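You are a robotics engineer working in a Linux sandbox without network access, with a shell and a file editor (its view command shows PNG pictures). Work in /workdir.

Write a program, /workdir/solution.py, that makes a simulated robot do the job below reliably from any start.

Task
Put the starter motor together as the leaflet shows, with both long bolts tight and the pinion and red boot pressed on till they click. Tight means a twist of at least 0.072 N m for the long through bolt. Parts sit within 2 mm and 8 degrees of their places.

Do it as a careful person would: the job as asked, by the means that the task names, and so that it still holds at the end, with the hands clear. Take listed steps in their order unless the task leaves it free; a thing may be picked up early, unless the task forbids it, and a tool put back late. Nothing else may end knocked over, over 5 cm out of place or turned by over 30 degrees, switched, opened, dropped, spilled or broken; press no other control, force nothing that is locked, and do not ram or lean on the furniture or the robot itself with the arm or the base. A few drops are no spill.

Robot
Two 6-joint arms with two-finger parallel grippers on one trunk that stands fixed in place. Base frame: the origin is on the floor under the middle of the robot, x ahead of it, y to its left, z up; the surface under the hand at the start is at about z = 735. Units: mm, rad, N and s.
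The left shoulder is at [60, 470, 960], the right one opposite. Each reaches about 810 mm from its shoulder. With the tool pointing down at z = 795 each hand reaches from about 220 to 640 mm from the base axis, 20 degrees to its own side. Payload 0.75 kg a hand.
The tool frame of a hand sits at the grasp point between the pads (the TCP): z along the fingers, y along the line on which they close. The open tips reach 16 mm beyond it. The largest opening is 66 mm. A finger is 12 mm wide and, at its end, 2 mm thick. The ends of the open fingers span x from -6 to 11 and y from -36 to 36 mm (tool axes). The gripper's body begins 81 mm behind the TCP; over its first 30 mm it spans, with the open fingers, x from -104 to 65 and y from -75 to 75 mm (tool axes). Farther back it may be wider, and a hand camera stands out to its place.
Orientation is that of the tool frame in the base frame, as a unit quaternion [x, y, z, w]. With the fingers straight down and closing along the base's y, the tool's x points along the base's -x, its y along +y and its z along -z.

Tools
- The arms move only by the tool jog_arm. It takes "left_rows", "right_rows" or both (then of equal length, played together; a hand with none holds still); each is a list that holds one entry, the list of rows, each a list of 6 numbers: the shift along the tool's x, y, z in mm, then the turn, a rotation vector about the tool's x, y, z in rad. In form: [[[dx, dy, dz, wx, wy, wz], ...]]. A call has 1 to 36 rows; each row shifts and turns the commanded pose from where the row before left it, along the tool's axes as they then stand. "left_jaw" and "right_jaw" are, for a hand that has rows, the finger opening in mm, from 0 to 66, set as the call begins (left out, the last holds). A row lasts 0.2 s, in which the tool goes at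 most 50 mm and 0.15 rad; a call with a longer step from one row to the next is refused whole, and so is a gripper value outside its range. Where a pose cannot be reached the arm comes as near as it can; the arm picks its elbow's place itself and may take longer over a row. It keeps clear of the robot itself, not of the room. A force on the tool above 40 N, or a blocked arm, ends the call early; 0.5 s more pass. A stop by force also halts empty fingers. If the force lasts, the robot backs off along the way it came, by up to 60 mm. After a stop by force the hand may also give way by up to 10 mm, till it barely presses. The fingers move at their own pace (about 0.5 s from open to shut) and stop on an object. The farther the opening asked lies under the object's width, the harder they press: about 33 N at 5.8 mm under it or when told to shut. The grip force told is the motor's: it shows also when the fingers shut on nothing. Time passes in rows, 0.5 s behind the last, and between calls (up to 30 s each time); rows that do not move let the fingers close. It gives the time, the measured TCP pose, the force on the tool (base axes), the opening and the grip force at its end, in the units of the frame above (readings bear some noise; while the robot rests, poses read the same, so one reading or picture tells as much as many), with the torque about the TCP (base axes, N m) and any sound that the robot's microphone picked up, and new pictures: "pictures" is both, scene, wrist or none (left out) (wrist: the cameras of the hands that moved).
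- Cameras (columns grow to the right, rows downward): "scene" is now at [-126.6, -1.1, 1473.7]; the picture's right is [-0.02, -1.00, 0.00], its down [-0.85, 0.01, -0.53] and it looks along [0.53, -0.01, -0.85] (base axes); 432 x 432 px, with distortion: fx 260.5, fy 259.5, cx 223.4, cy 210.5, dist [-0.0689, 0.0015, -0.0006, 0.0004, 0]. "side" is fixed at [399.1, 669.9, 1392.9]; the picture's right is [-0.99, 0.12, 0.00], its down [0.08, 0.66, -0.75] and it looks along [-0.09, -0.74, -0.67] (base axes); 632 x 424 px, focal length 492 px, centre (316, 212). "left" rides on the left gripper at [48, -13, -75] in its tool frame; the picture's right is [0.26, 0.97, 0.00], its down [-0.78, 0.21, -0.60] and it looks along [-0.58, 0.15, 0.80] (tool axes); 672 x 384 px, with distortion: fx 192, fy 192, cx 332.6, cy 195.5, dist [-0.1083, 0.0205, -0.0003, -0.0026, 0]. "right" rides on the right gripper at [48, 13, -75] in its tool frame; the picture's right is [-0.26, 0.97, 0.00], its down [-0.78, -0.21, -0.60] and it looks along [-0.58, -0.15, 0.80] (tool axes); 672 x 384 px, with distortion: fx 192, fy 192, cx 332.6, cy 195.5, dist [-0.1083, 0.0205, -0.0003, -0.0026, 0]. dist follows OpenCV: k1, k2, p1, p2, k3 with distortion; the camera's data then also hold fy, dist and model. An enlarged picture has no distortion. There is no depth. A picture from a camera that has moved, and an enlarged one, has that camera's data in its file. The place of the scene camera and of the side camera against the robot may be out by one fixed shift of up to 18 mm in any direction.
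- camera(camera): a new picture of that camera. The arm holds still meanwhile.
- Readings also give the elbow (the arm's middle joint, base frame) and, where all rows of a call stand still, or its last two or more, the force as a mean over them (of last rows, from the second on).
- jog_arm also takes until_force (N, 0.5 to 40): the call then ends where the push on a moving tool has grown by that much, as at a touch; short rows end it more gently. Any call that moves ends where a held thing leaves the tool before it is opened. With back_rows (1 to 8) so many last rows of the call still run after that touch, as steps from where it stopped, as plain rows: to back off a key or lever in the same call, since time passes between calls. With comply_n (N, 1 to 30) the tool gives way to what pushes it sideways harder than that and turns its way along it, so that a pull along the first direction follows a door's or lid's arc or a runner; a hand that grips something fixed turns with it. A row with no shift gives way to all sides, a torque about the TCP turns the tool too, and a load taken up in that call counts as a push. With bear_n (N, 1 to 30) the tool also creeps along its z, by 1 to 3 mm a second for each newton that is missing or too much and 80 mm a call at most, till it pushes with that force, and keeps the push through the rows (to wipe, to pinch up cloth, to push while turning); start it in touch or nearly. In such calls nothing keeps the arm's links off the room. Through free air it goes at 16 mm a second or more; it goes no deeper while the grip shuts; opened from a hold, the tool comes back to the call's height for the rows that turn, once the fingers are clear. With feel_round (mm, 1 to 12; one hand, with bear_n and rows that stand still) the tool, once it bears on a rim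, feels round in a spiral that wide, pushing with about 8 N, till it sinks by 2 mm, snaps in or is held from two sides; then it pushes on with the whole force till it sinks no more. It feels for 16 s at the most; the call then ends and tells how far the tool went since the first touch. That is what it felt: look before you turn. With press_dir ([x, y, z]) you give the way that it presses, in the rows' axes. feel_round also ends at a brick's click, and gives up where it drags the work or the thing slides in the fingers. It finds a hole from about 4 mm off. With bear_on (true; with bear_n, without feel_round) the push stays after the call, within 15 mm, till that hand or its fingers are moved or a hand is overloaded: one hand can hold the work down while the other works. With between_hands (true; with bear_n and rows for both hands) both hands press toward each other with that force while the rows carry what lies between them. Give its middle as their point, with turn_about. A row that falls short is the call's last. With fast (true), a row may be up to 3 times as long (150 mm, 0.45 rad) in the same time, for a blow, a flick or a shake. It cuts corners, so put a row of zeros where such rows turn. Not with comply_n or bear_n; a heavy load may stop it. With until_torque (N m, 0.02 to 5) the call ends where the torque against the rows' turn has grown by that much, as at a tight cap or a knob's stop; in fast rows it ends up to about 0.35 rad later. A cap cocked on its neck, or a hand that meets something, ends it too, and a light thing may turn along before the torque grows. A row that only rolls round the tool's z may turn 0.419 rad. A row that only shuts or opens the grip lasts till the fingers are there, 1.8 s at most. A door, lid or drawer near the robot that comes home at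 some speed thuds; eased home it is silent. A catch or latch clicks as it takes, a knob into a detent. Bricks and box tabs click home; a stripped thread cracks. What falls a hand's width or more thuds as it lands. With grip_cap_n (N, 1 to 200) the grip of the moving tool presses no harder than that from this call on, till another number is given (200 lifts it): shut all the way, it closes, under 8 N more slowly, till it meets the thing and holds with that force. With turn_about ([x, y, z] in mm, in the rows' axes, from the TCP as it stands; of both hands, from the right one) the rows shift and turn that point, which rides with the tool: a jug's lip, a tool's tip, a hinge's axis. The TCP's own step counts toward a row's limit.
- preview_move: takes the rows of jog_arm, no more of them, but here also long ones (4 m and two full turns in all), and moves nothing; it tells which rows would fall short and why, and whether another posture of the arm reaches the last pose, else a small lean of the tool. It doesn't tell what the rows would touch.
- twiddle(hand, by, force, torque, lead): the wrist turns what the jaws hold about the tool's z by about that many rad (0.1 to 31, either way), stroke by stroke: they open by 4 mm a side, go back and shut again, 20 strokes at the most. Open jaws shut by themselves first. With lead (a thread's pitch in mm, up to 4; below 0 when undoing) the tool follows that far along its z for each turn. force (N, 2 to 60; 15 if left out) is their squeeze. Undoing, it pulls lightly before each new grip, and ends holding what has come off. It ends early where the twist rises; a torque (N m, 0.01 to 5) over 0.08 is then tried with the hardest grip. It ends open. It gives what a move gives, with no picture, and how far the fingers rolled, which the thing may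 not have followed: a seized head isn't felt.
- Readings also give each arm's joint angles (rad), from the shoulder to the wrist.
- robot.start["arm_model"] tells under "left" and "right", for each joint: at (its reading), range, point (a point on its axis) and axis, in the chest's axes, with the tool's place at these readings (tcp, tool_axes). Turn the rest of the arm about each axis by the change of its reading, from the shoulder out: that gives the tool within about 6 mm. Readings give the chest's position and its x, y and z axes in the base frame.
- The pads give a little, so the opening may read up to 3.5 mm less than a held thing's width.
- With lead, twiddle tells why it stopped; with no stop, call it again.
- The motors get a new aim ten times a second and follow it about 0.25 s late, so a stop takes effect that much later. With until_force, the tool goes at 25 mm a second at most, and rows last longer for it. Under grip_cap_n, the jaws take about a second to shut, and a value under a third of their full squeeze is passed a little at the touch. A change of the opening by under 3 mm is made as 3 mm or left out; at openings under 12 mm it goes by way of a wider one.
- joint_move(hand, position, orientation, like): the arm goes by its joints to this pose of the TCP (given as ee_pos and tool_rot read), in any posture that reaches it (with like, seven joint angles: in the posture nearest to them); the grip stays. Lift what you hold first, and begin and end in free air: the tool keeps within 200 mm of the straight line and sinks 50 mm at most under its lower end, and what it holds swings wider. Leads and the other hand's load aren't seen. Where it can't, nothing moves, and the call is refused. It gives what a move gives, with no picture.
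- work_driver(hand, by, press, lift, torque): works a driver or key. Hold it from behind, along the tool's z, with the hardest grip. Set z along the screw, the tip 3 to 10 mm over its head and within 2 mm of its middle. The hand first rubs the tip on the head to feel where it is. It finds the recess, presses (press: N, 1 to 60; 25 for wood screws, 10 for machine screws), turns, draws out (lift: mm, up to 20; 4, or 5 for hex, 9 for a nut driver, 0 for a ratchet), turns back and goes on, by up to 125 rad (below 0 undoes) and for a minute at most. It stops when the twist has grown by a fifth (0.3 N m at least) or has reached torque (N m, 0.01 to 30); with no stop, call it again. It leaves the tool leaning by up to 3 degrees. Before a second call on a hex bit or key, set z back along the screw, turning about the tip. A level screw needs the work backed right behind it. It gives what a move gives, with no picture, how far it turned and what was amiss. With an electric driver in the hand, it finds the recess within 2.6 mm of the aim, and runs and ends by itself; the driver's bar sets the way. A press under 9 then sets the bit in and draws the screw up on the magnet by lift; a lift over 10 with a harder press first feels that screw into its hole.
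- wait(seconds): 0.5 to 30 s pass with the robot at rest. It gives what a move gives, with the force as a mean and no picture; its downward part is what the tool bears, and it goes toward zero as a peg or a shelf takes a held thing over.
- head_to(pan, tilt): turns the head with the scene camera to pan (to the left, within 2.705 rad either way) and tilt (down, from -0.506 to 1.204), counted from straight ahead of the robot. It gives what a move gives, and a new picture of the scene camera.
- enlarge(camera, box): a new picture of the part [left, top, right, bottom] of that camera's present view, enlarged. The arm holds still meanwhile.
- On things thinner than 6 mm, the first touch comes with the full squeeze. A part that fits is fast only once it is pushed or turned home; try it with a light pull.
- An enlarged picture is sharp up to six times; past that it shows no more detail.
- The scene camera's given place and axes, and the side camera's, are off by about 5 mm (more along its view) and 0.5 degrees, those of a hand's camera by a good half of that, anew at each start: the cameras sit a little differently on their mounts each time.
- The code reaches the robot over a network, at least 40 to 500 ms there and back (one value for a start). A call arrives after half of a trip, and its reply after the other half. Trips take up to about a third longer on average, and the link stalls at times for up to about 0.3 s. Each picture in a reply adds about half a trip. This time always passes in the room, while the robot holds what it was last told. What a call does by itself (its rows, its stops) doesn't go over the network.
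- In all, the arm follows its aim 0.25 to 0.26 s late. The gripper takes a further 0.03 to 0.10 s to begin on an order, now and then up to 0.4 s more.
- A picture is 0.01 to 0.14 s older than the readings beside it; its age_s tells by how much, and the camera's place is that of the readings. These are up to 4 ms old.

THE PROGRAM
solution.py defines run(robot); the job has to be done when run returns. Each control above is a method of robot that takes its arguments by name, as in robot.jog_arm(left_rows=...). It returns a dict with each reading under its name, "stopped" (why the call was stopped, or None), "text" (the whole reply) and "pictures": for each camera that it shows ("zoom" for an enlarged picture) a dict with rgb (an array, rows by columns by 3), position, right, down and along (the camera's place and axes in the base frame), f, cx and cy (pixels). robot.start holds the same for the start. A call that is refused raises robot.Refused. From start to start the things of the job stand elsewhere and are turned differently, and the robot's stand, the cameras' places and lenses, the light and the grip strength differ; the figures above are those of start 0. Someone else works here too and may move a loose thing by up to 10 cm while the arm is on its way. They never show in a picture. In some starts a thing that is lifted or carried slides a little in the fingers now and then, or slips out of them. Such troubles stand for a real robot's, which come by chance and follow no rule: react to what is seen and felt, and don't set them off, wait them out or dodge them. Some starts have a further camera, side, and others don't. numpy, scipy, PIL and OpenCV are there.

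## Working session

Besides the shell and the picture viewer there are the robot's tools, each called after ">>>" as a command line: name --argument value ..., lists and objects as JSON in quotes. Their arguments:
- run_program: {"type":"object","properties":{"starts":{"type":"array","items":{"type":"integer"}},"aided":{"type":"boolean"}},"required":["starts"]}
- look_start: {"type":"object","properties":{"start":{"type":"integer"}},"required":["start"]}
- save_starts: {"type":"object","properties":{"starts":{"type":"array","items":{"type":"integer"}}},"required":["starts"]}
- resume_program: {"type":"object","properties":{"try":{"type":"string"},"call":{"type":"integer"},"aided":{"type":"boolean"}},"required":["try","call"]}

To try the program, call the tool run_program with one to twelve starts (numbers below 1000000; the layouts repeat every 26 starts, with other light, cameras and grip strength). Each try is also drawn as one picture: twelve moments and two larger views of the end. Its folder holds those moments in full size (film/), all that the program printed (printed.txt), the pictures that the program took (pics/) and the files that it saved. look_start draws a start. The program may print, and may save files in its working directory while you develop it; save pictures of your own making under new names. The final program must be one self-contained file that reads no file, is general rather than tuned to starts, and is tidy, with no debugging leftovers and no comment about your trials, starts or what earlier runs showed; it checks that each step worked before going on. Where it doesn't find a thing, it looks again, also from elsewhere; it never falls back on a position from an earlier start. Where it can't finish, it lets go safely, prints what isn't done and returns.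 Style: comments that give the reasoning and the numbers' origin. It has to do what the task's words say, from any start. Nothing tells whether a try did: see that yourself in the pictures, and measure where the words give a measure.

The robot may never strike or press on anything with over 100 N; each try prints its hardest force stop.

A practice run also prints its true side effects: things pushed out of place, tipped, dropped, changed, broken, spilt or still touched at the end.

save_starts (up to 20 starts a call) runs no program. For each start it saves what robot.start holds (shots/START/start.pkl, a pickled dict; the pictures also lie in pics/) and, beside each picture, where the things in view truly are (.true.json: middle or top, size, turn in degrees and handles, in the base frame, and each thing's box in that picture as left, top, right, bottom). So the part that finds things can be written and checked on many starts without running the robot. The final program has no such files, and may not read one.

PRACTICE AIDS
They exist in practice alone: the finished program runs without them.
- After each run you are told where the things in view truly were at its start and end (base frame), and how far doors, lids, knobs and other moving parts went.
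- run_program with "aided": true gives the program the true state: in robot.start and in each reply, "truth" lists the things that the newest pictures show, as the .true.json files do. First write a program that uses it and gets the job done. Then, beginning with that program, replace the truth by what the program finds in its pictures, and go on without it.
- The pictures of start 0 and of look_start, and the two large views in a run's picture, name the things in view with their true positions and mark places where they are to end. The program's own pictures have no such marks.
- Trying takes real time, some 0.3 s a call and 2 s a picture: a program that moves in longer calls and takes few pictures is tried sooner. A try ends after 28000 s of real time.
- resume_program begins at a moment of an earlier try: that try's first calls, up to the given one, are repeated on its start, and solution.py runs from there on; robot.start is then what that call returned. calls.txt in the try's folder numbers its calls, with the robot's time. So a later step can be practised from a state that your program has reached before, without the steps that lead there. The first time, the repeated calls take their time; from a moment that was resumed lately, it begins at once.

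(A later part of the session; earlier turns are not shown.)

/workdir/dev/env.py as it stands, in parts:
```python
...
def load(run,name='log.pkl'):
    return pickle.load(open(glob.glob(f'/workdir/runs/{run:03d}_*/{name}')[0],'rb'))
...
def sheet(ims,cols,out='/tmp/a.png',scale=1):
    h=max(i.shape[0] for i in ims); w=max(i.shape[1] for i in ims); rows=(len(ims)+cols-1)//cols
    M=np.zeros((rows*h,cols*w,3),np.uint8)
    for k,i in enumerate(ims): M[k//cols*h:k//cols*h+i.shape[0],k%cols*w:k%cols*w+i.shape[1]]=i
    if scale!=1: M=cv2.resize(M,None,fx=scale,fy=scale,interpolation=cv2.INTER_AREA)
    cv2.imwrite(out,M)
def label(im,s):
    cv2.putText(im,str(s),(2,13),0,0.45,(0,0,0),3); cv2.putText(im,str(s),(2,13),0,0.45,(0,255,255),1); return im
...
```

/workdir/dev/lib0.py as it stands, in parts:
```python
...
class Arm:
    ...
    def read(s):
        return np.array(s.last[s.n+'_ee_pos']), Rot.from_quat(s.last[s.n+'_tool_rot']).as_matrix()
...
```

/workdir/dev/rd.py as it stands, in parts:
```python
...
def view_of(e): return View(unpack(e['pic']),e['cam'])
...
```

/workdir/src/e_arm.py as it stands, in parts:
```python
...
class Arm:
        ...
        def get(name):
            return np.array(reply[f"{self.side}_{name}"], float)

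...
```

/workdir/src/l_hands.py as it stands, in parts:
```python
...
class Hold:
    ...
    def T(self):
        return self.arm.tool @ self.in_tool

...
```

>>> run_program --starts '[208,209,210,211,212,213,214,215,216,217,218,219]' --aided true

```text
start 208: the program ran to its end; ended at 2342 s after 1251 calls; force stops 0; side effects: none; picture: runs/071_start208/film.png
truly, at the start (base frame, mm): starter end bracket middle [412.0, -30.0, 756.0], turned -90.0 degrees; ball bearing middle [355.0, 70.0, 756.0], turned -90.0 degrees; brown brush holder middle [355.0, 145.0, 758.0], turned -90.0 degrees; carbon brush middle [484.0, -100.0, 751.0], turned 160.0 degrees; carbon brush middle [507.0, 285.0, 741.0], turned 46.0 degrees; starter armature middle [515.0, 226.0, 795.0], turned 148.0 degrees; red seal ring middle [355.0, 225.0, 754.0], turned -90.0 degrees; black magnet housing middle [356.0, 310.0, 763.0], turned -54.0 degrees; brass shim middle [355.0, -125.0, 754.0], turned -90.0 degrees; starter nose cover middle [393.0, -205.0, 756.0], turned 12.0 degrees; long through bolt middle [485.0, -235.0, 782.0], turned -90.0 degrees; long through bolt middle [485.0, -285.0, 782.0], turned -90.0 degrees; steel pinion middle [557.0, 29.0, 741.0], turned 46.0 degrees; red terminal boot middle [323.0, 74.0, 752.0], turned -171.0 degrees; green cross screwdriver middle [280.0, -180.0, 760.0], turned -90.0 degrees; starter parts board middle [385.0, -30.0, 765.0], turned -90.0 degrees
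truly, at the end (base frame, mm): starter end bracket middle [386.0, -50.0, 756.0], turned -134.0 degrees; ball bearing middle [384.0, -49.0, 756.0], turned -149.0 degrees; brown brush holder middle [385.0, -49.0, 763.0], turned -133.0 degrees; carbon brush middle [375.0, -60.0, 766.0], turned 47.0 degrees; carbon brush middle [395.0, -38.0, 766.0], turned 47.0 degrees; starter armature middle [384.0, -48.0, 798.0], turned 69.0 degrees; red seal ring middle [385.0, -48.0, 757.0], turned -166.0 degrees; black magnet housing middle [384.0, -49.0, 787.0], turned 175.0 degrees; brass shim middle [385.0, -48.0, 813.0], turned -76.0 degrees; starter nose cover middle [384.0, -48.0, 822.0], turned 46.0 degrees; long through bolt middle [408.0, -24.0, 788.0], turned 88.0 degrees; long through bolt middle [361.0, -73.0, 788.0], turned 136.0 degrees; steel pinion middle [384.0, -48.0, 842.0], turned 50.0 degrees; red terminal boot middle [355.0, -21.0, 765.0], turned 105.0 degrees; yellow patch lead middle [514.0, -515.0, 737.0]; orange work shirt middle [589.0, 495.0, 781.0], its own corners (two of the hem, then the upper outer ends) [[549.0, 535.0, 737.0], [483.0, 461.0, 737.0], [605.0, 435.0, 736.0], [513.0, 602.0, 736.0]], the middle of its top edge [590.0, 497.0, 737.0], 12% lying open
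Setback: the motor is not where it was.
Setback: the motor is not where it was.
Setback: the motor is not where it was.
Setback: the motor is not where it was.
Setback: the motor is not where it was.
Setback: the motor is not where it was.
DONE
cpu 330

start 209: the program ran to its end; ended at 1955 s after 951 calls; force stops 0; side effects: none; picture: runs/071_start209/film.png
truly, at the start (base frame, mm): starter end bracket middle [362.0, -130.0, 756.0], turned -90.0 degrees; ball bearing middle [305.0, -30.0, 756.0], turned -90.0 degrees; brown brush holder middle [305.0, 45.0, 758.0], turned -90.0 degrees; carbon brush middle [440.0, -104.0, 751.0], turned 103.0 degrees; carbon brush middle [348.0, 59.0, 751.0], turned -168.0 degrees; starter armature middle [453.0, 163.0, 795.0], turned 9.0 degrees; red seal ring middle [305.0, 125.0, 754.0], turned -90.0 degrees; black magnet housing middle [434.0, 62.0, 773.0], turned 50.0 degrees; brass shim middle [305.0, -225.0, 754.0], turned -90.0 degrees; starter nose cover middle [334.0, -319.0, 756.0], turned 142.0 degrees; long through bolt middle [435.0, -335.0, 782.0], turned -90.0 degrees; long through bolt middle [435.0, -385.0, 782.0], turned -90.0 degrees; steel pinion middle [414.0, -205.0, 751.0], turned -99.0 degrees; red terminal boot middle [454.0, -285.0, 752.0], turned 146.0 degrees; starter parts board middle [335.0, -130.0, 765.0], turned -90.0 degrees; green cross screwdriver middle [230.0, -280.0, 760.0], turned -90.0 degrees
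truly, at the end (base frame, mm): starter end bracket middle [359.0, -141.0, 756.0], turned -102.0 degrees; ball bearing middle [357.0, -140.0, 756.0], turned -120.0 degrees; brown brush holder middle [357.0, -140.0, 763.0], turned -101.0 degrees; carbon brush middle [355.0, -154.0, 766.0], turned 79.0 degrees; carbon brush middle [360.0, -125.0, 766.0], turned 79.0 degrees; starter armature middle [357.0, -140.0, 798.0], turned -74.0 degrees; red seal ring middle [357.0, -140.0, 757.0], turned 58.0 degrees; black magnet housing middle [357.0, -140.0, 787.0], turned -20.0 degrees; brass shim middle [357.0, -140.0, 813.0], turned -88.0 degrees; starter nose cover middle [356.0, -140.0, 822.0], turned 78.0 degrees; long through bolt middle [364.0, -107.0, 788.0], turned 170.0 degrees; long through bolt middle [350.0, -174.0, 788.0], turned -156.0 degrees; steel pinion middle [357.0, -140.0, 842.0], turned -61.0 degrees; red terminal boot middle [318.0, -132.0, 765.0], turned 69.0 degrees; yellow patch lead middle [464.0, -615.0, 737.0]; orange work shirt middle [539.0, 395.0, 781.0], its own corners (two of the hem, then the upper outer ends) [[499.0, 435.0, 737.0], [433.0, 361.0, 737.0], [555.0, 335.0, 736.0], [463.0, 502.0, 736.0]], the middle of its top edge [540.0, 397.0, 737.0], 12% lying open
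Setback: the fingers shut to 20.1 mm on the boot.
DONE
cpu 268

start 210: the program ran to its end; ended at 2057 s after 935 calls; force stops 0; side effects: none; picture: runs/071_start210/film.png
truly, at the start (base frame, mm): starter end bracket middle [412.0, 20.0, 756.0], turned -90.0 degrees; ball bearing middle [355.0, 120.0, 756.0], turned -90.0 degrees; brown brush holder middle [355.0, 195.0, 758.0], turned -90.0 degrees; carbon brush middle [554.0, -65.0, 741.0], turned 45.0 degrees; carbon brush middle [314.0, 347.0, 741.0], turned -153.0 degrees; starter armature middle [477.0, 304.0, 795.0], turned 65.0 degrees; red seal ring middle [355.0, 275.0, 754.0], turned -90.0 degrees; black magnet housing middle [437.0, 206.0, 773.0], turned 78.0 degrees; brass shim middle [355.0, -75.0, 754.0], turned -90.0 degrees; starter nose cover middle [365.0, -150.0, 756.0], turned -90.0 degrees; long through bolt middle [485.0, -185.0, 782.0], turned -90.0 degrees; long through bolt middle [485.0, -235.0, 782.0], turned -90.0 degrees; steel pinion middle [458.0, -67.0, 751.0], turned -17.0 degrees; red terminal boot middle [442.0, -120.0, 752.0], turned -167.0 degrees; green cross screwdriver middle [280.0, -130.0, 760.0], turned -90.0 degrees; starter parts board middle [385.0, 20.0, 765.0], turned -90.0 degrees
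truly, at the end (base frame, mm): starter end bracket middle [392.0, -3.0, 756.0], turned -135.0 degrees; ball bearing middle [390.0, -2.0, 756.0], turned -150.0 degrees; brown brush holder middle [391.0, -2.0, 763.0], turned -135.0 degrees; carbon brush middle [380.0, -12.0, 766.0], turned 46.0 degrees; carbon brush middle [401.0, 9.0, 766.0], turned 44.0 degrees; starter armature middle [390.0, -2.0, 798.0], turned -13.0 degrees; red seal ring middle [390.0, -2.0, 757.0], turned -162.0 degrees; black magnet housing middle [390.0, -1.0, 787.0], turned 7.0 degrees; brass shim middle [390.0, -2.0, 813.0], turned -136.0 degrees; starter nose cover middle [390.0, -1.0, 822.0], turned -135.0 degrees; long through bolt middle [415.0, 22.0, 788.0], turned 132.0 degrees; long through bolt middle [366.0, -26.0, 788.0], turned -179.0 degrees; steel pinion middle [390.0, -2.0, 842.0], turned -1.0 degrees; red terminal boot middle [363.0, 27.0, 765.0], turned -177.0 degrees; yellow patch lead middle [514.0, -465.0, 737.0]; red patch lead middle [514.0, -595.0, 737.0]
DONE
cpu 270

start 211: the program ran to its end; ended at 1939 s after 980 calls; force stops 0; side effects: none; picture: runs/071_start211/film.png
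truly, at the start (base frame, mm): starter end bracket middle [363.0, -87.0, 756.0], turned -87.0 degrees; ball bearing middle [300.0, 10.0, 756.0], turned -87.0 degrees; brown brush holder middle [297.0, 84.0, 758.0], turned -87.0 degrees; carbon brush middle [423.0, -254.0, 751.0], turned -121.0 degrees; carbon brush middle [477.0, 228.0, 741.0], turned -155.0 degrees; starter armature middle [298.0, 248.0, 785.0], turned -62.0 degrees; red seal ring middle [292.0, 164.0, 754.0], turned -87.0 degrees; black magnet housing middle [367.0, 166.0, 773.0], turned -179.0 degrees; brass shim middle [310.0, -185.0, 754.0], turned -87.0 degrees; starter nose cover middle [324.0, -260.0, 756.0], turned -87.0 degrees; long through bolt middle [446.0, -288.0, 782.0], turned -87.0 degrees; long through bolt middle [449.0, -338.0, 782.0], turned -87.0 degrees; steel pinion middle [454.0, -147.0, 751.0], turned -36.0 degrees; red terminal boot middle [287.0, -121.0, 752.0], turned 0.0 degrees; green cross screwdriver middle [238.0, -244.0, 760.0], turned -87.0 degrees; starter parts board middle [336.0, -89.0, 765.0], turned -87.0 degrees
truly, at the end (base frame, mm): starter end bracket middle [365.0, -105.0, 756.0], turned -100.0 degrees; ball bearing middle [363.0, -105.0, 756.0], turned -130.0 degrees; brown brush holder middle [362.0, -105.0, 763.0], turned -99.0 degrees; carbon brush middle [360.0, -119.0, 766.0], turned -99.0 degrees; carbon brush middle [365.0, -91.0, 766.0], turned 81.0 degrees; starter armature middle [362.0, -105.0, 798.0], turned 36.0 degrees; red seal ring middle [362.0, -105.0, 757.0], turned -143.0 degrees; black magnet housing middle [362.0, -105.0, 787.0], turned 108.0 degrees; brass shim middle [362.0, -106.0, 813.0], turned -80.0 degrees;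 starter nose cover middle [362.0, -105.0, 822.0], turned -100.0 degrees; long through bolt middle [369.0, -71.0, 788.0], turned 99.0 degrees; long through bolt middle [357.0, -138.0, 788.0], turned -153.0 degrees; steel pinion middle [362.0, -105.0, 842.0], turned -14.0 degrees; red terminal boot middle [323.0, -98.0, 765.0], turned 137.0 degrees; yellow patch lead middle [464.0, -565.0, 737.0]; orange work shirt middle [539.0, 445.0, 781.0], its own corners (two of the hem, then the upper outer ends) [[499.0, 485.0, 737.0], [433.0, 410.0, 737.0], [555.0, 385.0, 736.0], [463.0, 551.0, 736.0]], the middle of its top edge [540.0, 447.0, 737.0], 12% lying open
Setback: the right arm stopped: stopped in row 5 (right hand): the held thing left the tool; the commanded pose is now the measured one.
Setback: the right arm stopped: stopped in row 5 (right hand): the held thing left the tool; the commanded pose is now the measured one.
DONE
cpu 264

start 212: the program ran to its end; ended at 2031 s after 1055 calls; force stops 0; side effects: none; picture: runs/071_start212/film.png
truly, at the start (base frame, mm): starter end bracket middle [406.0, -43.0, 756.0], turned -91.0 degrees; ball bearing middle [351.0, 58.0, 756.0], turned -91.0 degrees; brown brush holder middle [353.0, 133.0, 758.0], turned -91.0 degrees; carbon brush middle [448.0, -167.0, 751.0], turned 155.0 degrees; carbon brush middle [468.0, 117.0, 751.0], turned -44.0 degrees; starter armature middle [538.0, 180.0, 785.0], turned 175.0 degrees; red seal ring middle [354.0, 213.0, 754.0], turned -91.0 degrees; black magnet housing middle [434.0, 218.0, 773.0], turned 35.0 degrees; brass shim middle [347.0, -137.0, 754.0], turned -91.0 degrees; starter nose cover middle [356.0, -212.0, 756.0], turned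 -91.0 degrees; long through bolt middle [475.0, -249.0, 782.0], turned -91.0 degrees; long through bolt middle [474.0, -299.0, 782.0], turned -91.0 degrees; steel pinion middle [548.0, -15.0, 741.0], turned -95.0 degrees; red terminal boot middle [487.0, -50.0, 752.0], turned -61.0 degrees; starter parts board middle [379.0, -43.0, 765.0], turned -91.0 degrees; green cross screwdriver middle [271.0, -190.0, 760.0], turned -91.0 degrees
truly, at the end (base frame, mm): starter end bracket middle [374.0, -50.0, 756.0], turned -111.0 degrees; ball bearing middle [372.0, -49.0, 756.0], turned -77.0 degrees; brown brush holder middle [372.0, -49.0, 763.0], turned -111.0 degrees; carbon brush middle [367.0, -64.0, 766.0], turned 70.0 degrees; carbon brush middle [377.0, -36.0, 766.0], turned -111.0 degrees; starter armature middle [372.0, -49.0, 798.0], turned 143.0 degrees; red seal ring middle [372.0, -49.0, 757.0], turned -150.0 degrees; black magnet housing middle [372.0, -49.0, 787.0], turned -53.0 degrees; brass shim middle [372.0, -49.0, 813.0], turned -117.0 degrees; starter nose cover middle [372.0, -49.0, 822.0], turned -111.0 degrees; long through bolt middle [384.0, -17.0, 788.0], turned -174.0 degrees; long through bolt middle [360.0, -81.0, 788.0], turned -155.0 degrees; steel pinion middle [372.0, -49.0, 842.0], turned -115.0 degrees; red terminal boot middle [335.0, -35.0, 765.0], turned -116.0 degrees; yellow patch lead middle [514.0, -515.0, 737.0]; orange work shirt middle [589.0, 495.0, 781.0], its own corners (two of the hem, then the upper outer ends) [[549.0, 535.0, 737.0], [483.0, 460.0, 737.0], [605.0, 435.0, 736.0], [513.0, 601.0, 736.0]], the middle of its top edge [590.0, 497.0, 737.0], 12% lying open
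Setback: the left arm stopped: stopped in row 6 (left hand): the held thing left the tool; the commanded pose is now the measured one.
Setback: the right arm stopped: stopped in row 5 (right hand): the held thing left the tool; the commanded pose is now the measured one.
DONE
cpu 275

start 213: the program ran to its end; ended at 2000 s after 1009 calls; force stops 0; side effects: none; picture: runs/071_start213/film.png
truly, at the start (base frame, mm): starter end bracket middle [412.0, -130.0, 756.0], turned -90.0 degrees; ball bearing middle [355.0, -30.0, 756.0], turned -90.0 degrees; brown brush holder middle [355.0, 45.0, 758.0], turned -90.0 degrees; carbon brush middle [427.0, -208.0, 751.0], turned 75.0 degrees; carbon brush middle [449.0, 87.0, 751.0], turned 150.0 degrees; starter armature middle [425.0, 19.0, 795.0], turned 61.0 degrees; red seal ring middle [355.0, 125.0, 754.0], turned -90.0 degrees; black magnet housing middle [334.0, 203.0, 763.0], turned 122.0 degrees; brass shim middle [355.0, -225.0, 754.0], turned -90.0 degrees; starter nose cover middle [382.0, -318.0, 756.0], turned 88.0 degrees; long through bolt middle [485.0, -335.0, 782.0], turned -90.0 degrees; long through bolt middle [485.0, -385.0, 782.0], turned -90.0 degrees; steel pinion middle [505.0, -175.0, 751.0], turned -45.0 degrees; red terminal boot middle [441.0, -300.0, 753.0], turned 158.0 degrees; starter parts board middle [385.0, -130.0, 765.0], turned -90.0 degrees; green cross screwdriver middle [280.0, -280.0, 760.0], turned -90.0 degrees
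truly, at the end (base frame, mm): starter end bracket middle [408.0, -141.0, 756.0], turned -97.0 degrees; ball bearing middle [406.0, -141.0, 756.0], turned -129.0 degrees; brown brush holder middle [406.0, -141.0, 763.0], turned -97.0 degrees; carbon brush middle [404.0, -155.0, 766.0], turned 83.0 degrees; carbon brush middle [408.0, -126.0, 766.0], turned 83.0 degrees; starter armature middle [405.0, -141.0, 798.0], turned 21.0 degrees; red seal ring middle [406.0, -141.0, 757.0], turned -149.0 degrees; black magnet housing middle [405.0, -141.0, 787.0], turned -33.0 degrees; brass shim middle [406.0, -141.0, 813.0], turned -78.0 degrees; starter nose cover middle [405.0, -141.0, 822.0], turned 83.0 degrees; long through bolt middle [410.0, -107.0, 788.0], turned -170.0 degrees; long through bolt middle [401.0, -175.0, 788.0], turned -130.0 degrees; steel pinion middle [405.0, -141.0, 842.0], turned -52.0 degrees; red terminal boot middle [366.0, -136.0, 765.0], turned 176.0 degrees; yellow patch lead middle [514.0, -615.0, 737.0]; green cross screwdriver middle [279.0, -280.0, 760.0], turned -90.0 degrees
DONE
cpu 242

start 214: the program ran to its end; ended at 2460 s after 1126 calls; force stops 0; side effects: none; picture: runs/071_start214/film.png
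truly, at the start (base frame, mm): starter end bracket middle [446.0, 15.0, 756.0], turned -88.0 degrees; ball bearing middle [387.0, 114.0, 756.0], turned -88.0 degrees; brown brush holder middle [384.0, 188.0, 758.0], turned -88.0 degrees; carbon brush middle [550.0, -57.0, 751.0], turned -139.0 degrees; carbon brush middle [432.0, 351.0, 741.0], turned 48.0 degrees; starter armature middle [462.0, 160.0, 795.0], turned 20.0 degrees; red seal ring middle [382.0, 268.0, 754.0], turned -88.0 degrees; black magnet housing middle [543.0, 272.0, 773.0], turned 84.0 degrees; brass shim middle [392.0, -81.0, 754.0], turned -88.0 degrees; starter nose cover middle [429.0, -164.0, 756.0], turned 167.0 degrees; long through bolt middle [525.0, -188.0, 782.0], turned -88.0 degrees; long through bolt middle [527.0, -238.0, 782.0], turned -88.0 degrees; steel pinion middle [610.0, -164.0, 741.0], turned 78.0 degrees; red terminal boot middle [373.0, -8.0, 752.0], turned -106.0 degrees; starter parts board middle [419.0, 14.0, 765.0], turned -88.0 degrees; green cross screwdriver middle [319.0, -138.0, 760.0], turned -88.0 degrees
truly, at the end (base frame, mm): starter end bracket middle [408.0, 65.0, 756.0], turned -105.0 degrees; ball bearing middle [406.0, 65.0, 756.0], turned -100.0 degrees; brown brush holder middle [406.0, 65.0, 763.0], turned -106.0 degrees; carbon brush middle [402.0, 51.0, 766.0], turned -106.0 degrees; carbon brush middle [410.0, 79.0, 766.0], turned -106.0 degrees; starter armature middle [406.0, 65.0, 798.0], turned -9.0 degrees; red seal ring middle [406.0, 65.0, 757.0], turned -145.0 degrees; black magnet housing middle [406.0, 65.0, 787.0], turned 39.0 degrees; brass shim middle [406.0, 66.0, 813.0], turned -121.0 degrees; starter nose cover middle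 [405.0, 65.0, 822.0], turned -105.0 degrees; long through bolt middle [415.0, 98.0, 788.0], turned -113.0 degrees; long through bolt middle [397.0, 33.0, 788.0], turned 115.0 degrees; steel pinion middle [406.0, 65.0, 842.0], turned 61.0 degrees; red terminal boot middle [368.0, 76.0, 765.0], turned -127.0 degrees; yellow patch lead middle [564.0, -465.0, 737.0]; red patch lead middle [564.0, -595.0, 737.0]
DONE
cpu 263

start 215: the program ran to its end; ended at 1668 s after 908 calls; force stops 0; side effects: none; picture: runs/071_start215/film.png
truly, at the start (base frame, mm): starter end bracket middle [362.0, -30.0, 756.0], turned -90.0 degrees; ball bearing middle [305.0, 70.0, 756.0], turned -90.0 degrees; brown brush holder middle [305.0, 145.0, 758.0], turned -90.0 degrees; carbon brush middle [510.0, 66.0, 741.0], turned 131.0 degrees; carbon brush middle [419.0, 182.0, 751.0], turned -160.0 degrees; starter armature middle [398.0, 107.0, 795.0], turned 100.0 degrees; red seal ring middle [305.0, 225.0, 754.0], turned -90.0 degrees; black magnet housing middle [462.0, 241.0, 773.0], turned -157.0 degrees; brass shim middle [305.0, -125.0, 754.0], turned -90.0 degrees; starter nose cover middle [407.0, -127.0, 756.0], turned -160.0 degrees; long through bolt middle [435.0, -235.0, 782.0], turned -90.0 degrees; long through bolt middle [435.0, -285.0, 782.0], turned -90.0 degrees; steel pinion middle [488.0, -135.0, 747.0], turned 13.0 degrees; red terminal boot middle [493.0, -38.0, 742.0], turned -94.0 degrees; green cross screwdriver middle [230.0, -180.0, 760.0], turned -90.0 degrees; starter parts board middle [335.0, -30.0, 765.0], turned -90.0 degrees
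truly, at the end (base frame, mm): starter end bracket middle [368.0, -52.0, 756.0], turned -120.0 degrees; ball bearing middle [366.0, -51.0, 756.0], turned -131.0 degrees; brown brush holder middle [366.0, -51.0, 763.0], turned -119.0 degrees; carbon brush middle [359.0, -64.0, 766.0], turned 61.0 degrees; carbon brush middle [373.0, -39.0, 766.0], turned 61.0 degrees; starter armature middle [366.0, -51.0, 798.0], turned 67.0 degrees; red seal ring middle [366.0, -51.0, 757.0], turned -152.0 degrees; black magnet housing middle [366.0, -51.0, 787.0], turned 123.0 degrees; brass shim middle [366.0, -52.0, 813.0], turned -124.0 degrees; starter nose cover middle [365.0, -51.0, 822.0], turned -120.0 degrees; long through bolt middle [383.0, -22.0, 788.0], turned 114.0 degrees; long through bolt middle [349.0, -81.0, 788.0], turned 167.0 degrees; steel pinion middle [366.0, -51.0, 842.0], turned -12.0 degrees; red terminal boot middle [331.0, -31.0, 765.0], turned 167.0 degrees; yellow patch lead middle [464.0, -515.0, 737.0]; orange work shirt middle [539.0, 495.0, 781.0], its own corners (two of the hem, then the upper outer ends) [[499.0, 535.0, 737.0], [433.0, 460.0, 737.0], [555.0, 435.0, 736.0], [463.0, 601.0, 736.0]], the middle of its top edge [540.0, 497.0, 737.0], 12% lying open
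DONE
cpu 245

start 216: the program ran to its end; ended at 2396 s after 1112 calls; force stops 0; side effects: none; picture: runs/071_start216/film.png
truly, at the start (base frame, mm): starter end bracket middle [443.0, 16.0, 756.0], turned -89.0 degrees; ball bearing middle [385.0, 115.0, 756.0], turned -89.0 degrees; brown brush holder middle [384.0, 190.0, 758.0], turned -89.0 degrees; carbon brush middle [591.0, -50.0, 741.0], turned 66.0 degrees; carbon brush middle [572.0, 283.0, 740.0], turned -13.0 degrees; starter armature middle [510.0, 210.0, 762.0], turned 176.0 degrees; red seal ring middle [382.0, 270.0, 754.0], turned -89.0 degrees; black magnet housing middle [421.0, 366.0, 763.0], turned -45.0 degrees; brass shim middle [388.0, -80.0, 754.0], turned -89.0 degrees; starter nose cover middle [399.0, -155.0, 756.0], turned -89.0 degrees; long through bolt middle [520.0, -188.0, 782.0], turned -89.0 degrees; long through bolt middle [521.0, -238.0, 782.0], turned -89.0 degrees; steel pinion middle [498.0, -54.0, 751.0], turned 176.0 degrees; red terminal boot middle [577.0, 9.0, 742.0], turned -6.0 degrees; green cross screwdriver middle [314.0, -136.0, 760.0], turned -89.0 degrees; starter parts board middle [416.0, 15.0, 765.0], turned -89.0 degrees
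truly, at the end (base frame, mm): starter end bracket middle [415.0, -9.0, 756.0], turned -130.0 degrees; ball bearing middle [413.0, -8.0, 756.0], turned -167.0 degrees; brown brush holder middle [413.0, -8.0, 763.0], turned -130.0 degrees; carbon brush middle [404.0, -19.0, 766.0], turned 51.0 degrees; carbon brush middle [423.0, 4.0, 766.0], turned 51.0 degrees; starter armature middle [413.0, -8.0, 798.0], turned -131.0 degrees; red seal ring middle [413.0, -8.0, 757.0], turned -165.0 degrees; black magnet housing middle [413.0, -8.0, 787.0], turned -82.0 degrees; brass shim middle [413.0, -8.0, 813.0], turned -163.0 degrees; starter nose cover middle [412.0, -8.0, 822.0], turned -130.0 degrees; long through bolt middle [435.0, 18.0, 788.0], turned 178.0 degrees; long through bolt middle [391.0, -34.0, 788.0], turned -167.0 degrees; steel pinion middle [413.0, -8.0, 842.0], turned -166.0 degrees; red terminal boot middle [382.0, 18.0, 765.0], turned -101.0 degrees; yellow patch lead middle [564.0, -465.0, 737.0]; red patch lead middle [564.0, -595.0, 737.0]
Setback: the fingers shut to 0.0 mm on the boot.
DONE
cpu 254

start 217: the program ran to its end; ended at 1455 s after 782 calls; force stops 0; side effects: none; picture: runs/071_start217/film.png
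truly, at the start (base frame, mm): starter end bracket middle [412.0, 20.0, 756.0], turned -90.0 degrees; ball bearing middle [355.0, 120.0, 756.0], turned -90.0 degrees; brown brush holder middle [355.0, 195.0, 758.0], turned -90.0 degrees; carbon brush middle [548.0, 82.0, 741.0], turned -4.0 degrees; carbon brush middle [549.0, 199.0, 741.0], turned -84.0 degrees; starter armature middle [422.0, 328.0, 785.0], turned -131.0 degrees; red seal ring middle [355.0, 275.0, 754.0], turned -90.0 degrees; black magnet housing middle [543.0, 143.0, 770.0], turned -80.0 degrees; brass shim middle [355.0, -75.0, 754.0], turned -90.0 degrees; starter nose cover middle [365.0, -150.0, 756.0], turned -90.0 degrees; long through bolt middle [485.0, -185.0, 782.0], turned -90.0 degrees; long through bolt middle [485.0, -235.0, 782.0], turned -90.0 degrees; steel pinion middle [538.0, -30.0, 747.0], turned 117.0 degrees; red terminal boot middle [336.0, -4.0, 752.0], turned 61.0 degrees; green cross screwdriver middle [280.0, -130.0, 760.0], turned -90.0 degrees; starter parts board middle [385.0, 20.0, 765.0], turned -90.0 degrees
truly, at the end (base frame, mm): starter end bracket middle [396.0, 47.0, 756.0], turned -90.0 degrees; ball bearing middle [394.0, 47.0, 756.0], turned -68.0 degrees; brown brush holder middle [394.0, 47.0, 763.0], turned -90.0 degrees; carbon brush middle [394.0, 32.0, 766.0], turned -90.0 degrees; carbon brush middle [394.0, 62.0, 766.0], turned -90.0 degrees; starter armature middle [394.0, 48.0, 798.0], turned -165.0 degrees; red seal ring middle [387.0, 43.0, 765.0], turned -61.0 degrees; black magnet housing middle [544.0, 150.0, 770.0], turned -82.0 degrees; brass shim middle [355.0, -75.0, 754.0], turned -90.0 degrees; starter nose cover middle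 [365.0, -150.0, 756.0], turned -90.0 degrees; long through bolt middle [485.0, -185.0, 782.0], turned -90.0 degrees; long through bolt middle [485.0, -235.0, 782.0], turned -90.0 degrees; steel pinion middle [538.0, -30.0, 747.0], turned 118.0 degrees; red terminal boot middle [336.0, -3.0, 753.0], turned 58.0 degrees; yellow patch lead middle [514.0, -465.0, 737.0]; red patch lead middle [514.0, -595.0, 737.0]
Setback: the left arm stopped: stopped in row 15 (left hand): the held thing left the tool; the commanded pose is now the measured one.
Setback: the seal ring does not sit in its place.
Setback: the seal ring does not sit in its place.
Setback: the seal ring does not sit in its place.
Setback: the seal ring does not sit in its place.
Setback: the seal ring does not sit in its place.
Setback: the seal ring does not sit in its place.
GAVE UP fitting the seal ring the seal ring does not sit in its place
cpu 239

start 218: the program ran to its end; ended at 1980 s after 1068 calls; force stops 0; side effects: none; picture: runs/071_start218/film.png
truly, at the start (base frame, mm): starter end bracket middle [347.0, -68.0, 756.0], turned -89.0 degrees; ball bearing middle [288.0, 31.0, 756.0], turned -89.0 degrees; brown brush holder middle [287.0, 106.0, 758.0], turned -89.0 degrees; carbon brush middle [416.0, -149.0, 751.0], turned -143.0 degrees; carbon brush middle [408.0, 201.0, 751.0], turned 95.0 degrees; starter armature middle [481.0, 150.0, 785.0], turned -89.0 degrees; red seal ring middle [285.0, 186.0, 754.0], turned -89.0 degrees; black magnet housing middle [357.0, 183.0, 773.0], turned 8.0 degrees; brass shim middle [292.0, -164.0, 754.0], turned -89.0 degrees; starter nose cover middle [367.0, -213.0, 756.0], turned 89.0 degrees; long through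 bolt middle [424.0, -271.0, 782.0], turned -89.0 degrees; long through bolt middle [425.0, -321.0, 782.0], turned -89.0 degrees; steel pinion middle [473.0, -45.0, 747.0], turned -71.0 degrees; red terminal boot middle [464.0, -97.0, 752.0], turned -96.0 degrees; starter parts board middle [320.0, -68.0, 765.0], turned -89.0 degrees; green cross screwdriver middle [218.0, -220.0, 760.0], turned -89.0 degrees
truly, at the end (base frame, mm): starter end bracket middle [340.0, -92.0, 756.0], turned -105.0 degrees; ball bearing middle [338.0, -91.0, 756.0], turned -136.0 degrees; brown brush holder middle [338.0, -92.0, 763.0], turned -105.0 degrees; carbon brush middle [342.0, -77.0, 766.0], turned -104.0 degrees; carbon brush middle [335.0, -106.0, 766.0], turned 75.0 degrees; starter armature middle [338.0, -91.0, 798.0], turned -149.0 degrees; red seal ring middle [338.0, -91.0, 757.0], turned -153.0 degrees; black magnet housing middle [338.0, -91.0, 787.0], turned -68.0 degrees; brass shim middle [339.0, -91.0, 813.0], turned -65.0 degrees; starter nose cover middle [337.0, -91.0, 822.0], turned 75.0 degrees; long through bolt middle [347.0, -59.0, 788.0], turned 167.0 degrees; long through bolt middle [329.0, -124.0, 788.0], turned -160.0 degrees; steel pinion middle [338.0, -91.0, 842.0], turned 55.0 degrees; red terminal boot middle [300.0, -81.0, 765.0], turned -95.0 degrees; yellow patch lead middle [464.0, -515.0, 737.0]; orange work shirt middle [539.0, 495.0, 781.0], its own corners (two of the hem, then the upper outer ends) [[499.0, 535.0, 737.0], [433.0, 460.0, 737.0], [555.0, 435.0, 736.0], [463.0, 601.0, 736.0]], the middle of its top edge [540.0, 497.0, 737.0], 12% lying open
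Setback: the right arm stopped: stopped in row 5 (right hand): the held thing left the tool; the commanded pose is now the measured one.
DONE
cpu 309

start 219: the program ran to its end; ended at 1945 s after 1037 calls; force stops 0; side effects: none; picture: runs/071_start219/film.png
truly, at the start (base frame, mm): starter end bracket middle [362.0, 70.0, 756.0], turned -90.0 degrees; ball bearing middle [305.0, 170.0, 756.0], turned -90.0 degrees; brown brush holder middle [305.0, 245.0, 758.0], turned -90.0 degrees; carbon brush middle [336.0, -52.0, 751.0], turned 51.0 degrees; carbon brush middle [495.0, 262.0, 741.0], turned -175.0 degrees; starter armature middle [502.0, 192.0, 785.0], turned -164.0 degrees; red seal ring middle [305.0, 325.0, 754.0], turned -90.0 degrees; black magnet housing middle [434.0, 343.0, 773.0], turned 103.0 degrees; brass shim middle [305.0, -25.0, 754.0], turned -90.0 degrees; starter nose cover middle [341.0, -110.0, 756.0], turned 10.0 degrees; long through bolt middle [435.0, -135.0, 782.0], turned -90.0 degrees; long through bolt middle [435.0, -185.0, 782.0], turned -90.0 degrees; steel pinion middle [500.0, 132.0, 741.0], turned -86.0 degrees; red terminal boot middle [495.0, 40.0, 742.0], turned 5.0 degrees; green cross screwdriver middle [230.0, -80.0, 760.0], turned -90.0 degrees; starter parts board middle [335.0, 70.0, 765.0], turned -90.0 degrees
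truly, at the end (base frame, mm): starter end bracket middle [353.0, 78.0, 756.0], turned -103.0 degrees; ball bearing middle [351.0, 78.0, 756.0], turned -94.0 degrees; brown brush holder middle [351.0, 78.0, 763.0], turned -103.0 degrees; carbon brush middle [347.0, 64.0, 766.0], turned 77.0 degrees; carbon brush middle [354.0, 93.0, 766.0], turned -103.0 degrees; starter armature middle [351.0, 78.0, 798.0], turned 129.0 degrees; red seal ring middle [351.0, 78.0, 757.0], turned -58.0 degrees; black magnet housing middle [352.0, 78.0, 787.0], turned 71.0 degrees; brass shim middle [351.0, 79.0, 813.0], turned -93.0 degrees; starter nose cover middle [352.0, 78.0, 822.0], turned 77.0 degrees; long through bolt middle [359.0, 112.0, 788.0], turned -68.0 degrees; long through bolt middle [344.0, 45.0, 788.0], turned 130.0 degrees; steel pinion middle [351.0, 78.0, 842.0], turned -110.0 degrees; red terminal boot middle [312.0, 87.0, 765.0], turned 1.0 degrees; red patch lead middle [464.0, -545.0, 737.0]; yellow patch lead middle [464.0, -415.0, 737.0]
Setback: the left arm stopped: stopped in row 6 (left hand): the held thing left the tool; the commanded pose is now the measured one.
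DONE
cpu 285
```

```bash
cd /workdir; for s in 208 209 211 212 216 217 218 219; do echo == $s; python3 dev/rd.py 71 $s | grep -B4 -m2 "trouble" | cut -c1-130 | grep -v jog_arm; done
```

```text
== 208
1145 2068s motor brack [-0.9 0.3 -0.2|-0.1 0.3 0.1] 0.36
1147 2072s motor brack [0.5 -0.3 -0.2|-0.0 -0.1 0.1] 0.33
1148 2072s motor brack [0.2 -0.5 0.1|-0.2 -0.1 0.0] 0.36
1149 2072s motor brack [0.0 -0.3 0.3|-0.1 -0.1 0.4] 0.34
1149 2072s trouble  why=the motor is not where it was
--
1159 2106s motor brack [-1.2 0.3 -0.1|-0.1 0.4 0.2] 0.39
1162 2111s motor brack [0.3 -0.3 0.0|-0.0 -0.3 -0.1] 0.34
1163 2111s motor brack [0.5 -0.6 0.1|-0.2 -0.3 -0.2] 0.36
1164 2111s motor brack [-0.2 0.2 0.0|0.1 0.0 0.0] 0.34
1164 2111s trouble  why=the motor is not where it was
== 209
844 1713s detour boot cost=18.46 arm=left lean=51
846 1733s pregrasp boot 0.64
862 1755s grasp boot [-0.2 -2.2 2.1]
864 1762s shut boot width=20.10
864 1762s trouble  why=the fingers shut to 20.1 mm on the boot
== 211
326 643s pregrasp shim 0.58
329 648s grasp shim [-0.2 0.2 -0.0]
331 651s shut shim width=18.40
332 653s trouble  why=the right arm stopped: stopped in row 5 (right hand): the held thing left the tool; the commanded pose is no
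--
349 682s pregrasp shim 0.63
352 687s grasp shim [-0.7 0.1 -0.7]
354 690s shut shim width=18.00
355 692s trouble  why=the right arm stopped: stopped in row 5 (right hand): the held thing left the tool; the commanded pose is no
== 212
123 244s grasp holde [-0.1 0.2 -0.2]
125 246s shut holde width=14.20
127 248s hold holde [-0.3 0.2 -0.2|-0.2 -0.1 -0.3] 0.57
128 251s trouble  why=the left arm stopped: stopped in row 6 (left hand): the held thing left the tool; the commanded pose is now 
--
371 705s pregrasp shim 0.66
378 716s grasp shim [0.1 -0.1 0.5]
380 719s shut shim width=18.20
381 721s trouble  why=the right arm stopped: stopped in row 5 (right hand): the held thing left the tool; the commanded pose is no
== 216
990 2096s detour boot cost=69.55 arm=right lean=129
993 2122s pregrasp boot 0.62
1011 2150s grasp boot [1.9 -0.4 5.3]
1013 2154s shut boot width=0.00
1013 2154s trouble  why=the fingers shut to 0.0 mm on the boot
== 217
232 419s grasp ring [-0.2 0.5 0.5]
234 422s shut ring width=2.60
236 424s hold ring [0.4 -1.1 -2.5|0.9 -0.1 0.1] 0.58
237 428s trouble  why=the left arm stopped: stopped in row 15 (left hand): the held thing left the tool; the commanded pose is now
--
319 578s inspect ring [-1.3 -0.4 -1.9|2.7 0.2 -0.4] free=[-5.7 -4.0 7.6|15.5 -18.8 1.5] free_share=0.63 0.36
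321 584s motor brack [0.2 0.6 -0.0|0.3 -0.1 -0.1] 0.54
323 589s motor brack [-0.5 -0.3 -0.0|-0.1 -0.3 0.1] 0.52
330 603s centre ring [0.4 -0.3 -0.3|-0.0 0.0 -0.0] lean=18 cost=4.37 ring=[-6.2 -4.4 0.0]
333 608s trouble  why=the seal ring does not sit in its place
== 218
348 612s grasp shim [-1.0 -0.1 -0.6]
350 614s shut shim width=17.90
352 616s hold shim [-2.5 -0.1 6.0|1.0 -2.5 0.0] 0.59
353 618s trouble  why=the right arm stopped: stopped in row 5 (right hand): the held thing left the tool; the commanded pose is no
== 219
887 1639s grasp pinio [-0.3 0.3 -0.4]
889 1641s shut pinio width=20.50
891 1643s hold pinio [-1.0 0.1 -0.1|-0.2 -0.6 0.0] 0.53
892 1646s trouble  why=the left arm stopped: stopped in row 6 (left hand): the held thing left the tool; the commanded pose is nowTraceback (most recent call last):
  File "/workdir/dev/rd.py", line 31, in <module>
    print(line(e))
    ~~~~~^^^^^^^^^
BrokenPipeError: [Errno 32] Broken pipe
Traceback (most recent call last):
  File "/workdir/dev/rd.py", line 31, in <module>
    print(line(e))
    ~~~~~^^^^^^^^^
BrokenPipeError: [Errno 32] Broken pipe
Traceback (most recent call last):
  File "/workdir/dev/rd.py", line 31, in <module>
    print(line(e))
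    ~~~~~^^^^^^^^^
BrokenPipeError: [Errno 32] Broken pipe
```

```bash
cd /workdir; python3 dev/rd.py 71 217 | grep -E "ring|trouble" | cut -c1-170 | head -40
```

```text
227 406s locate ring 0.68
227 406s plan ring cost=1.89 arm=left lean=6
229 414s pregrasp ring 0.63
232 419s grasp ring [-0.2 0.5 0.5]
234 422s shut ring width=2.60
236 424s hold ring [0.4 -1.1 -2.5|0.9 -0.1 0.1] 0.58
237 428s trouble  why=the left arm stopped: stopped in row 15 (left hand): the held thing left the tool; the commanded pose is now the measured one
244 438s inspect ring [-2.3 1.8 4.0|-0.3 -0.3 0.0] free=[-5.4 -1.8 7.7|8.5 -12.0 -0.4] free_share=0.41 0.33
247 445s inspect ring [-1.3 -0.4 -2.0|1.8 -0.2 -0.4] free=[-5.4 -3.7 6.6|12.3 -15.5 -0.2] free_share=0.61 0.37
260 472s centre ring [0.3 -0.6 0.6|0.1 -0.0 0.1] lean=18 cost=4.46 ring=[-5.8 -4.0 0.0]
265 478s inspect ring [-2.4 1.4 1.8|0.5 0.4 -0.0] free=[-5.8 -4.0 7.6|14.2 -19.8 0.9] free_share=0.62 0.36
268 484s inspect ring [-1.2 -0.4 -1.8|2.4 -0.0 -0.4] free=[-5.6 -4.1 7.5|15.5 -18.9 1.2] free_share=0.63 0.37
284 516s centre ring [-0.5 -0.4 -0.3|-0.1 0.0 -0.1] lean=18 cost=4.30 ring=[-6.1 -4.4 0.0]
289 522s inspect ring [-2.4 1.4 1.8|0.6 0.5 -0.0] free=[-5.8 -4.0 7.6|14.0 -19.8 1.1] free_share=0.61 0.36
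292 528s inspect ring [-1.3 -0.3 -1.9|2.5 0.3 -0.3] free=[-5.7 -4.0 7.5|15.4 -18.6 1.6] free_share=0.63 0.39
311 566s centre ring [-0.3 0.1 -0.1|-0.0 0.0 -0.1] lean=18 cost=4.35 ring=[-6.1 -4.4 0.0]
316 571s inspect ring [-2.5 1.2 1.6|0.6 0.4 -0.0] free=[-5.9 -4.2 7.4|14.0 -19.8 1.0] free_share=0.60 0.36
319 578s inspect ring [-1.3 -0.4 -1.9|2.7 0.2 -0.4] free=[-5.7 -4.0 7.6|15.5 -18.8 1.5] free_share=0.63 0.36
330 603s centre ring [0.4 -0.3 -0.3|-0.0 0.0 -0.0] lean=18 cost=4.37 ring=[-6.2 -4.4 0.0]
333 608s trouble  why=the seal ring does not sit in its place
337 612s inspect ring [-2.4 1.4 2.5|0.3 -0.2 -0.0] free=[-6.0 -3.8 7.9|14.2 -20.3 1.0] free_share=0.63 0.34
340 620s inspect ring [-1.2 -0.3 -1.9|2.8 -0.3 -0.4] free=[-5.7 -3.9 7.6|15.3 -19.2 1.4] free_share=0.63 0.38
351 645s centre ring [0.3 0.5 -0.0|0.2 -0.0 0.1] lean=18 cost=4.39 ring=[-6.2 -4.3 0.0]
356 650s inspect ring [-2.4 1.5 1.8|0.6 0.3 -0.0] free=[-5.8 -3.9 7.5|13.9 -20.0 1.2] free_share=0.61 0.35
359 657s inspect ring [-1.5 -0.3 -1.6|2.1 0.1 -0.4] free=[-5.5 -3.7 6.6|11.8 -15.2 -0.5] free_share=0.62 0.37
375 690s centre ring [0.1 0.3 -0.4|0.0 -0.1 0.1] lean=18 cost=4.46 ring=[-5.9 -4.0 0.0]
380 695s inspect ring [-2.4 1.5 1.7|0.7 0.4 -0.1] free=[-5.8 -3.9 7.4|14.1 -20.0 0.6] free_share=0.61 0.36
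383 701s inspect ring [-1.4 -0.5 -2.0|2.5 0.3 -0.4] free=[-5.7 -4.0 7.3|15.3 -18.9 0.9] free_share=0.63 0.36
392 724s centre ring [-0.3 0.1 0.1|0.0 -0.0 0.1] lean=18 cost=4.30 ring=[-6.2 -4.4 0.0]
397 729s inspect ring [-2.4 1.6 1.7|0.6 0.4 -0.0] free=[-5.9 -3.9 7.6|14.0 -20.1 1.0] free_share=0.61 0.35
400 735s inspect ring [-1.4 -0.3 -1.8|2.4 0.0 -0.2] free=[-5.8 -3.9 7.4|15.4 -19.2 1.4] free_share=0.63 0.38
413 763s centre ring [-0.3 -0.4 0.2|-0.1 -0.0 0.0] lean=18 cost=4.46 ring=[-6.3 -4.3 0.0]
417 769s trouble  why=the seal ring does not sit in its place
421 772s inspect ring [-2.3 1.6 2.5|0.2 0.2 -0.0] free=[-6.0 -3.6 8.2|14.5 -19.8 1.2] free_share=0.63 0.34
424 780s inspect ring [-1.2 -0.1 -2.0|2.5 0.0 -0.4] free=[-5.7 -3.9 7.6|15.5 -18.6 1.6] free_share=0.64 0.38
435 805s centre ring [-0.3 -0.2 0.2|0.1 -0.2 0.0] lean=18 cost=4.44 ring=[-6.1 -4.2 0.0]
441 811s inspect ring [-2.6 1.6 1.9|0.6 0.3 -0.0] free=[-5.9 -3.8 7.8|14.2 -19.5 1.0] free_share=0.60 0.36
444 817s inspect ring [-1.2 -0.3 -2.0|2.4 -0.4 -0.3] free=[-5.6 -4.0 7.5|15.5 -18.8 1.4] free_share=0.63 0.37
453 840s centre ring [-0.4 0.3 0.3|0.1 0.1 -0.0] lean=18 cost=4.30 ring=[-6.0 -4.3 0.0]
459 846s inspect ring [-2.4 1.5 1.8|0.6 0.4 -0.0] free=[-5.8 -3.9 7.6|14.0 -19.8 0.9] free_share=0.62 0.35
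```

```bash
cd /workdir; cat > /tmp/q.py <<'E'
exec(open('/workdir/dev/rd.py').read().split("if __name__")[0])
rows=[]
for f in sorted(glob.glob('/workdir/runs/0[567]*/log.pkl')):
    try: L=pickle.load(open(f,'rb'))['log']
    except Exception: continue
    L=[e for e in L if e.get('tag')=='note' and (e['kind']=='shim' or e['what']=='trouble')]
    pre=[i for i,e in enumerate(L) if e['what']=='pregrasp']
    if not pre: continue
    i=pre[0]; e=L[i]
    if e['T'][2,3]<747: continue
    y=e['board'][:3,:3].T@e['tool'][:3,1]
    sh=[x for x in L[i:i+4] if x['what']=='shut']; nx=L[i+3] if len(L)>i+3 else None
    if sh: rows.append((math.degrees(math.atan2(y[0],y[1])+math.pi/2)%180-90,f[14:26],sh[0]['width'],nx and nx['what'],nx and 'change' in nx and nx['change'][:3]))
for r in sorted(rows,key=lambda r:r[0]): print('%.0f'%r[0],*r[1:])
E
python3 /tmp/q.py; rm -f /tmp/a.png; python3 - <<'E'
exec(open('/workdir/dev/rd.py').read().split("if __name__")[0])
ims=[]
for run,s,ns in ((71,211,(326,347,349)),(71,217,(236,247,268,319))):
    d=pickle.load(open('/workdir/runs/%03d_start%d/log.pkl'%(run,s),'rb'))
    for n in ns:
        E=[e for e in d['log'] if e['n']==n and 'pic' in e and e['tag']=='note']
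        if E: ims.append(label(view_of(E[-1]).rgb[...,::-1].copy(),'%d %d'%(s,n)))
sheet(ims[-6:],2)
E
```

```text
-81 065_start178 17.2 hold [-0.21 -0.11  0.41]
-76 071_start216 17.2 hold [-0.59 -0.13  0.4 ]
-76 065_start173 17.1 hold [-1.24 -0.32  0.74]
-75 059_start8/l 17.2 hold [-2.32 -0.12  1.33]
-75 063_start132 17.1 hold [-1.17  0.07 -0.01]
-75 063_start130 17.1 hold [-1.43 -0.27  0.98]
-74 061_start34/ 17.1 hold [ 0.21 -0.15 -0.27]
-63 065_start163 17.1 hold [-0.34 -0.14  0.1 ]
-60 071_start215 17.3 hold [-0.17 -0.05  0.67]
-58 065_start175 17.6 hold [-0.07 -0.09  1.08]
-51 060_start33/ 17.9 hold [ 0.79 -0.1   2.46]
-48 065_start181 18.0 hold [-0.64 -0.3   2.89]
-46 063_start144 18.2 hold [ 0.69 -0.09  2.55]
-46 071_start210 18.2 hold [ 0.09 -0.3   5.94]
-46 065_start164 18.1 hold [ 0.72 -0.21  3.18]
-45 063_start142 18.2 hold [-0.43 -0.06  2.85]
-45 063_start134 18.3 hold [ 0.88 -0.04  2.84]
-41 071_start212 18.2 trouble False
-34 071_start211 18.4 trouble False
-34 065_start176 18.3 hold [-1.39 -0.02  2.95]
-34 061_start65/ 18.0 hold [-1.29 -0.19  3.39]
-33 065_start179 18.1 hold [-1.58 -0.14  4.03]
-32 071_start213 18.2 hold [-0.86 -0.09  4.79]
-31 071_start218 17.9 hold [-2.52 -0.11  6.05]
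-31 059_start24/ 18.0 hold [-0.9  -0.07  1.23]
-30 071_start209 18.0 hold [-1.93 -0.02  3.76]
-30 059_start20/ 17.9 hold [-0.88 -0.06  1.51]
-30 060_start43/ 17.8 hold [-1.64 -0.05  2.33]
-29 063_start131 18.0 hold [-2.82 -0.09  2.98]
-29 065_start177 17.9 hold [-1.56 -0.07  2.23]
-29 059_start29/ 18.0 hold [-0.69 -0.08  0.97]
-29 065_start159 17.9 hold [-0.49  0.    3.14]
-28 063_start135 17.9 hold [ 0.38 -0.03  3.13]
-27 065_start180 17.7 hold [-0.85 -0.08  2.15]
-27 061_start29/ 17.7 hold [-0.76 -0.09  3.04]
-26 060_start29/ 17.7 hold [ 0.55 -0.06  1.14]
-26 059_start10/ 17.6 hold [ 0.54 -0.16  0.99]
-9 071_start208 17.2 hold [ 0.37 -0.14  0.73]
55 061_start35/ 17.6 hold [-0.46  0.14  1.81]
57 063_start141 17.4 hold [-0.98  0.06  0.99]
59 065_start174 17.4 hold [-0.05  0.01  0.41]
59 063_start145 17.4 hold [-0.87  0.07  0.12]
60 071_start214 17.3 hold [0.99 0.16 0.29]
60 071_start219 17.5 hold [-0.03  0.04 -0.36]
62 063_start146 17.1 hold [-1.15  0.16  0.86]
62 063_start136 17.1 hold [0.21 0.15 0.11]
```

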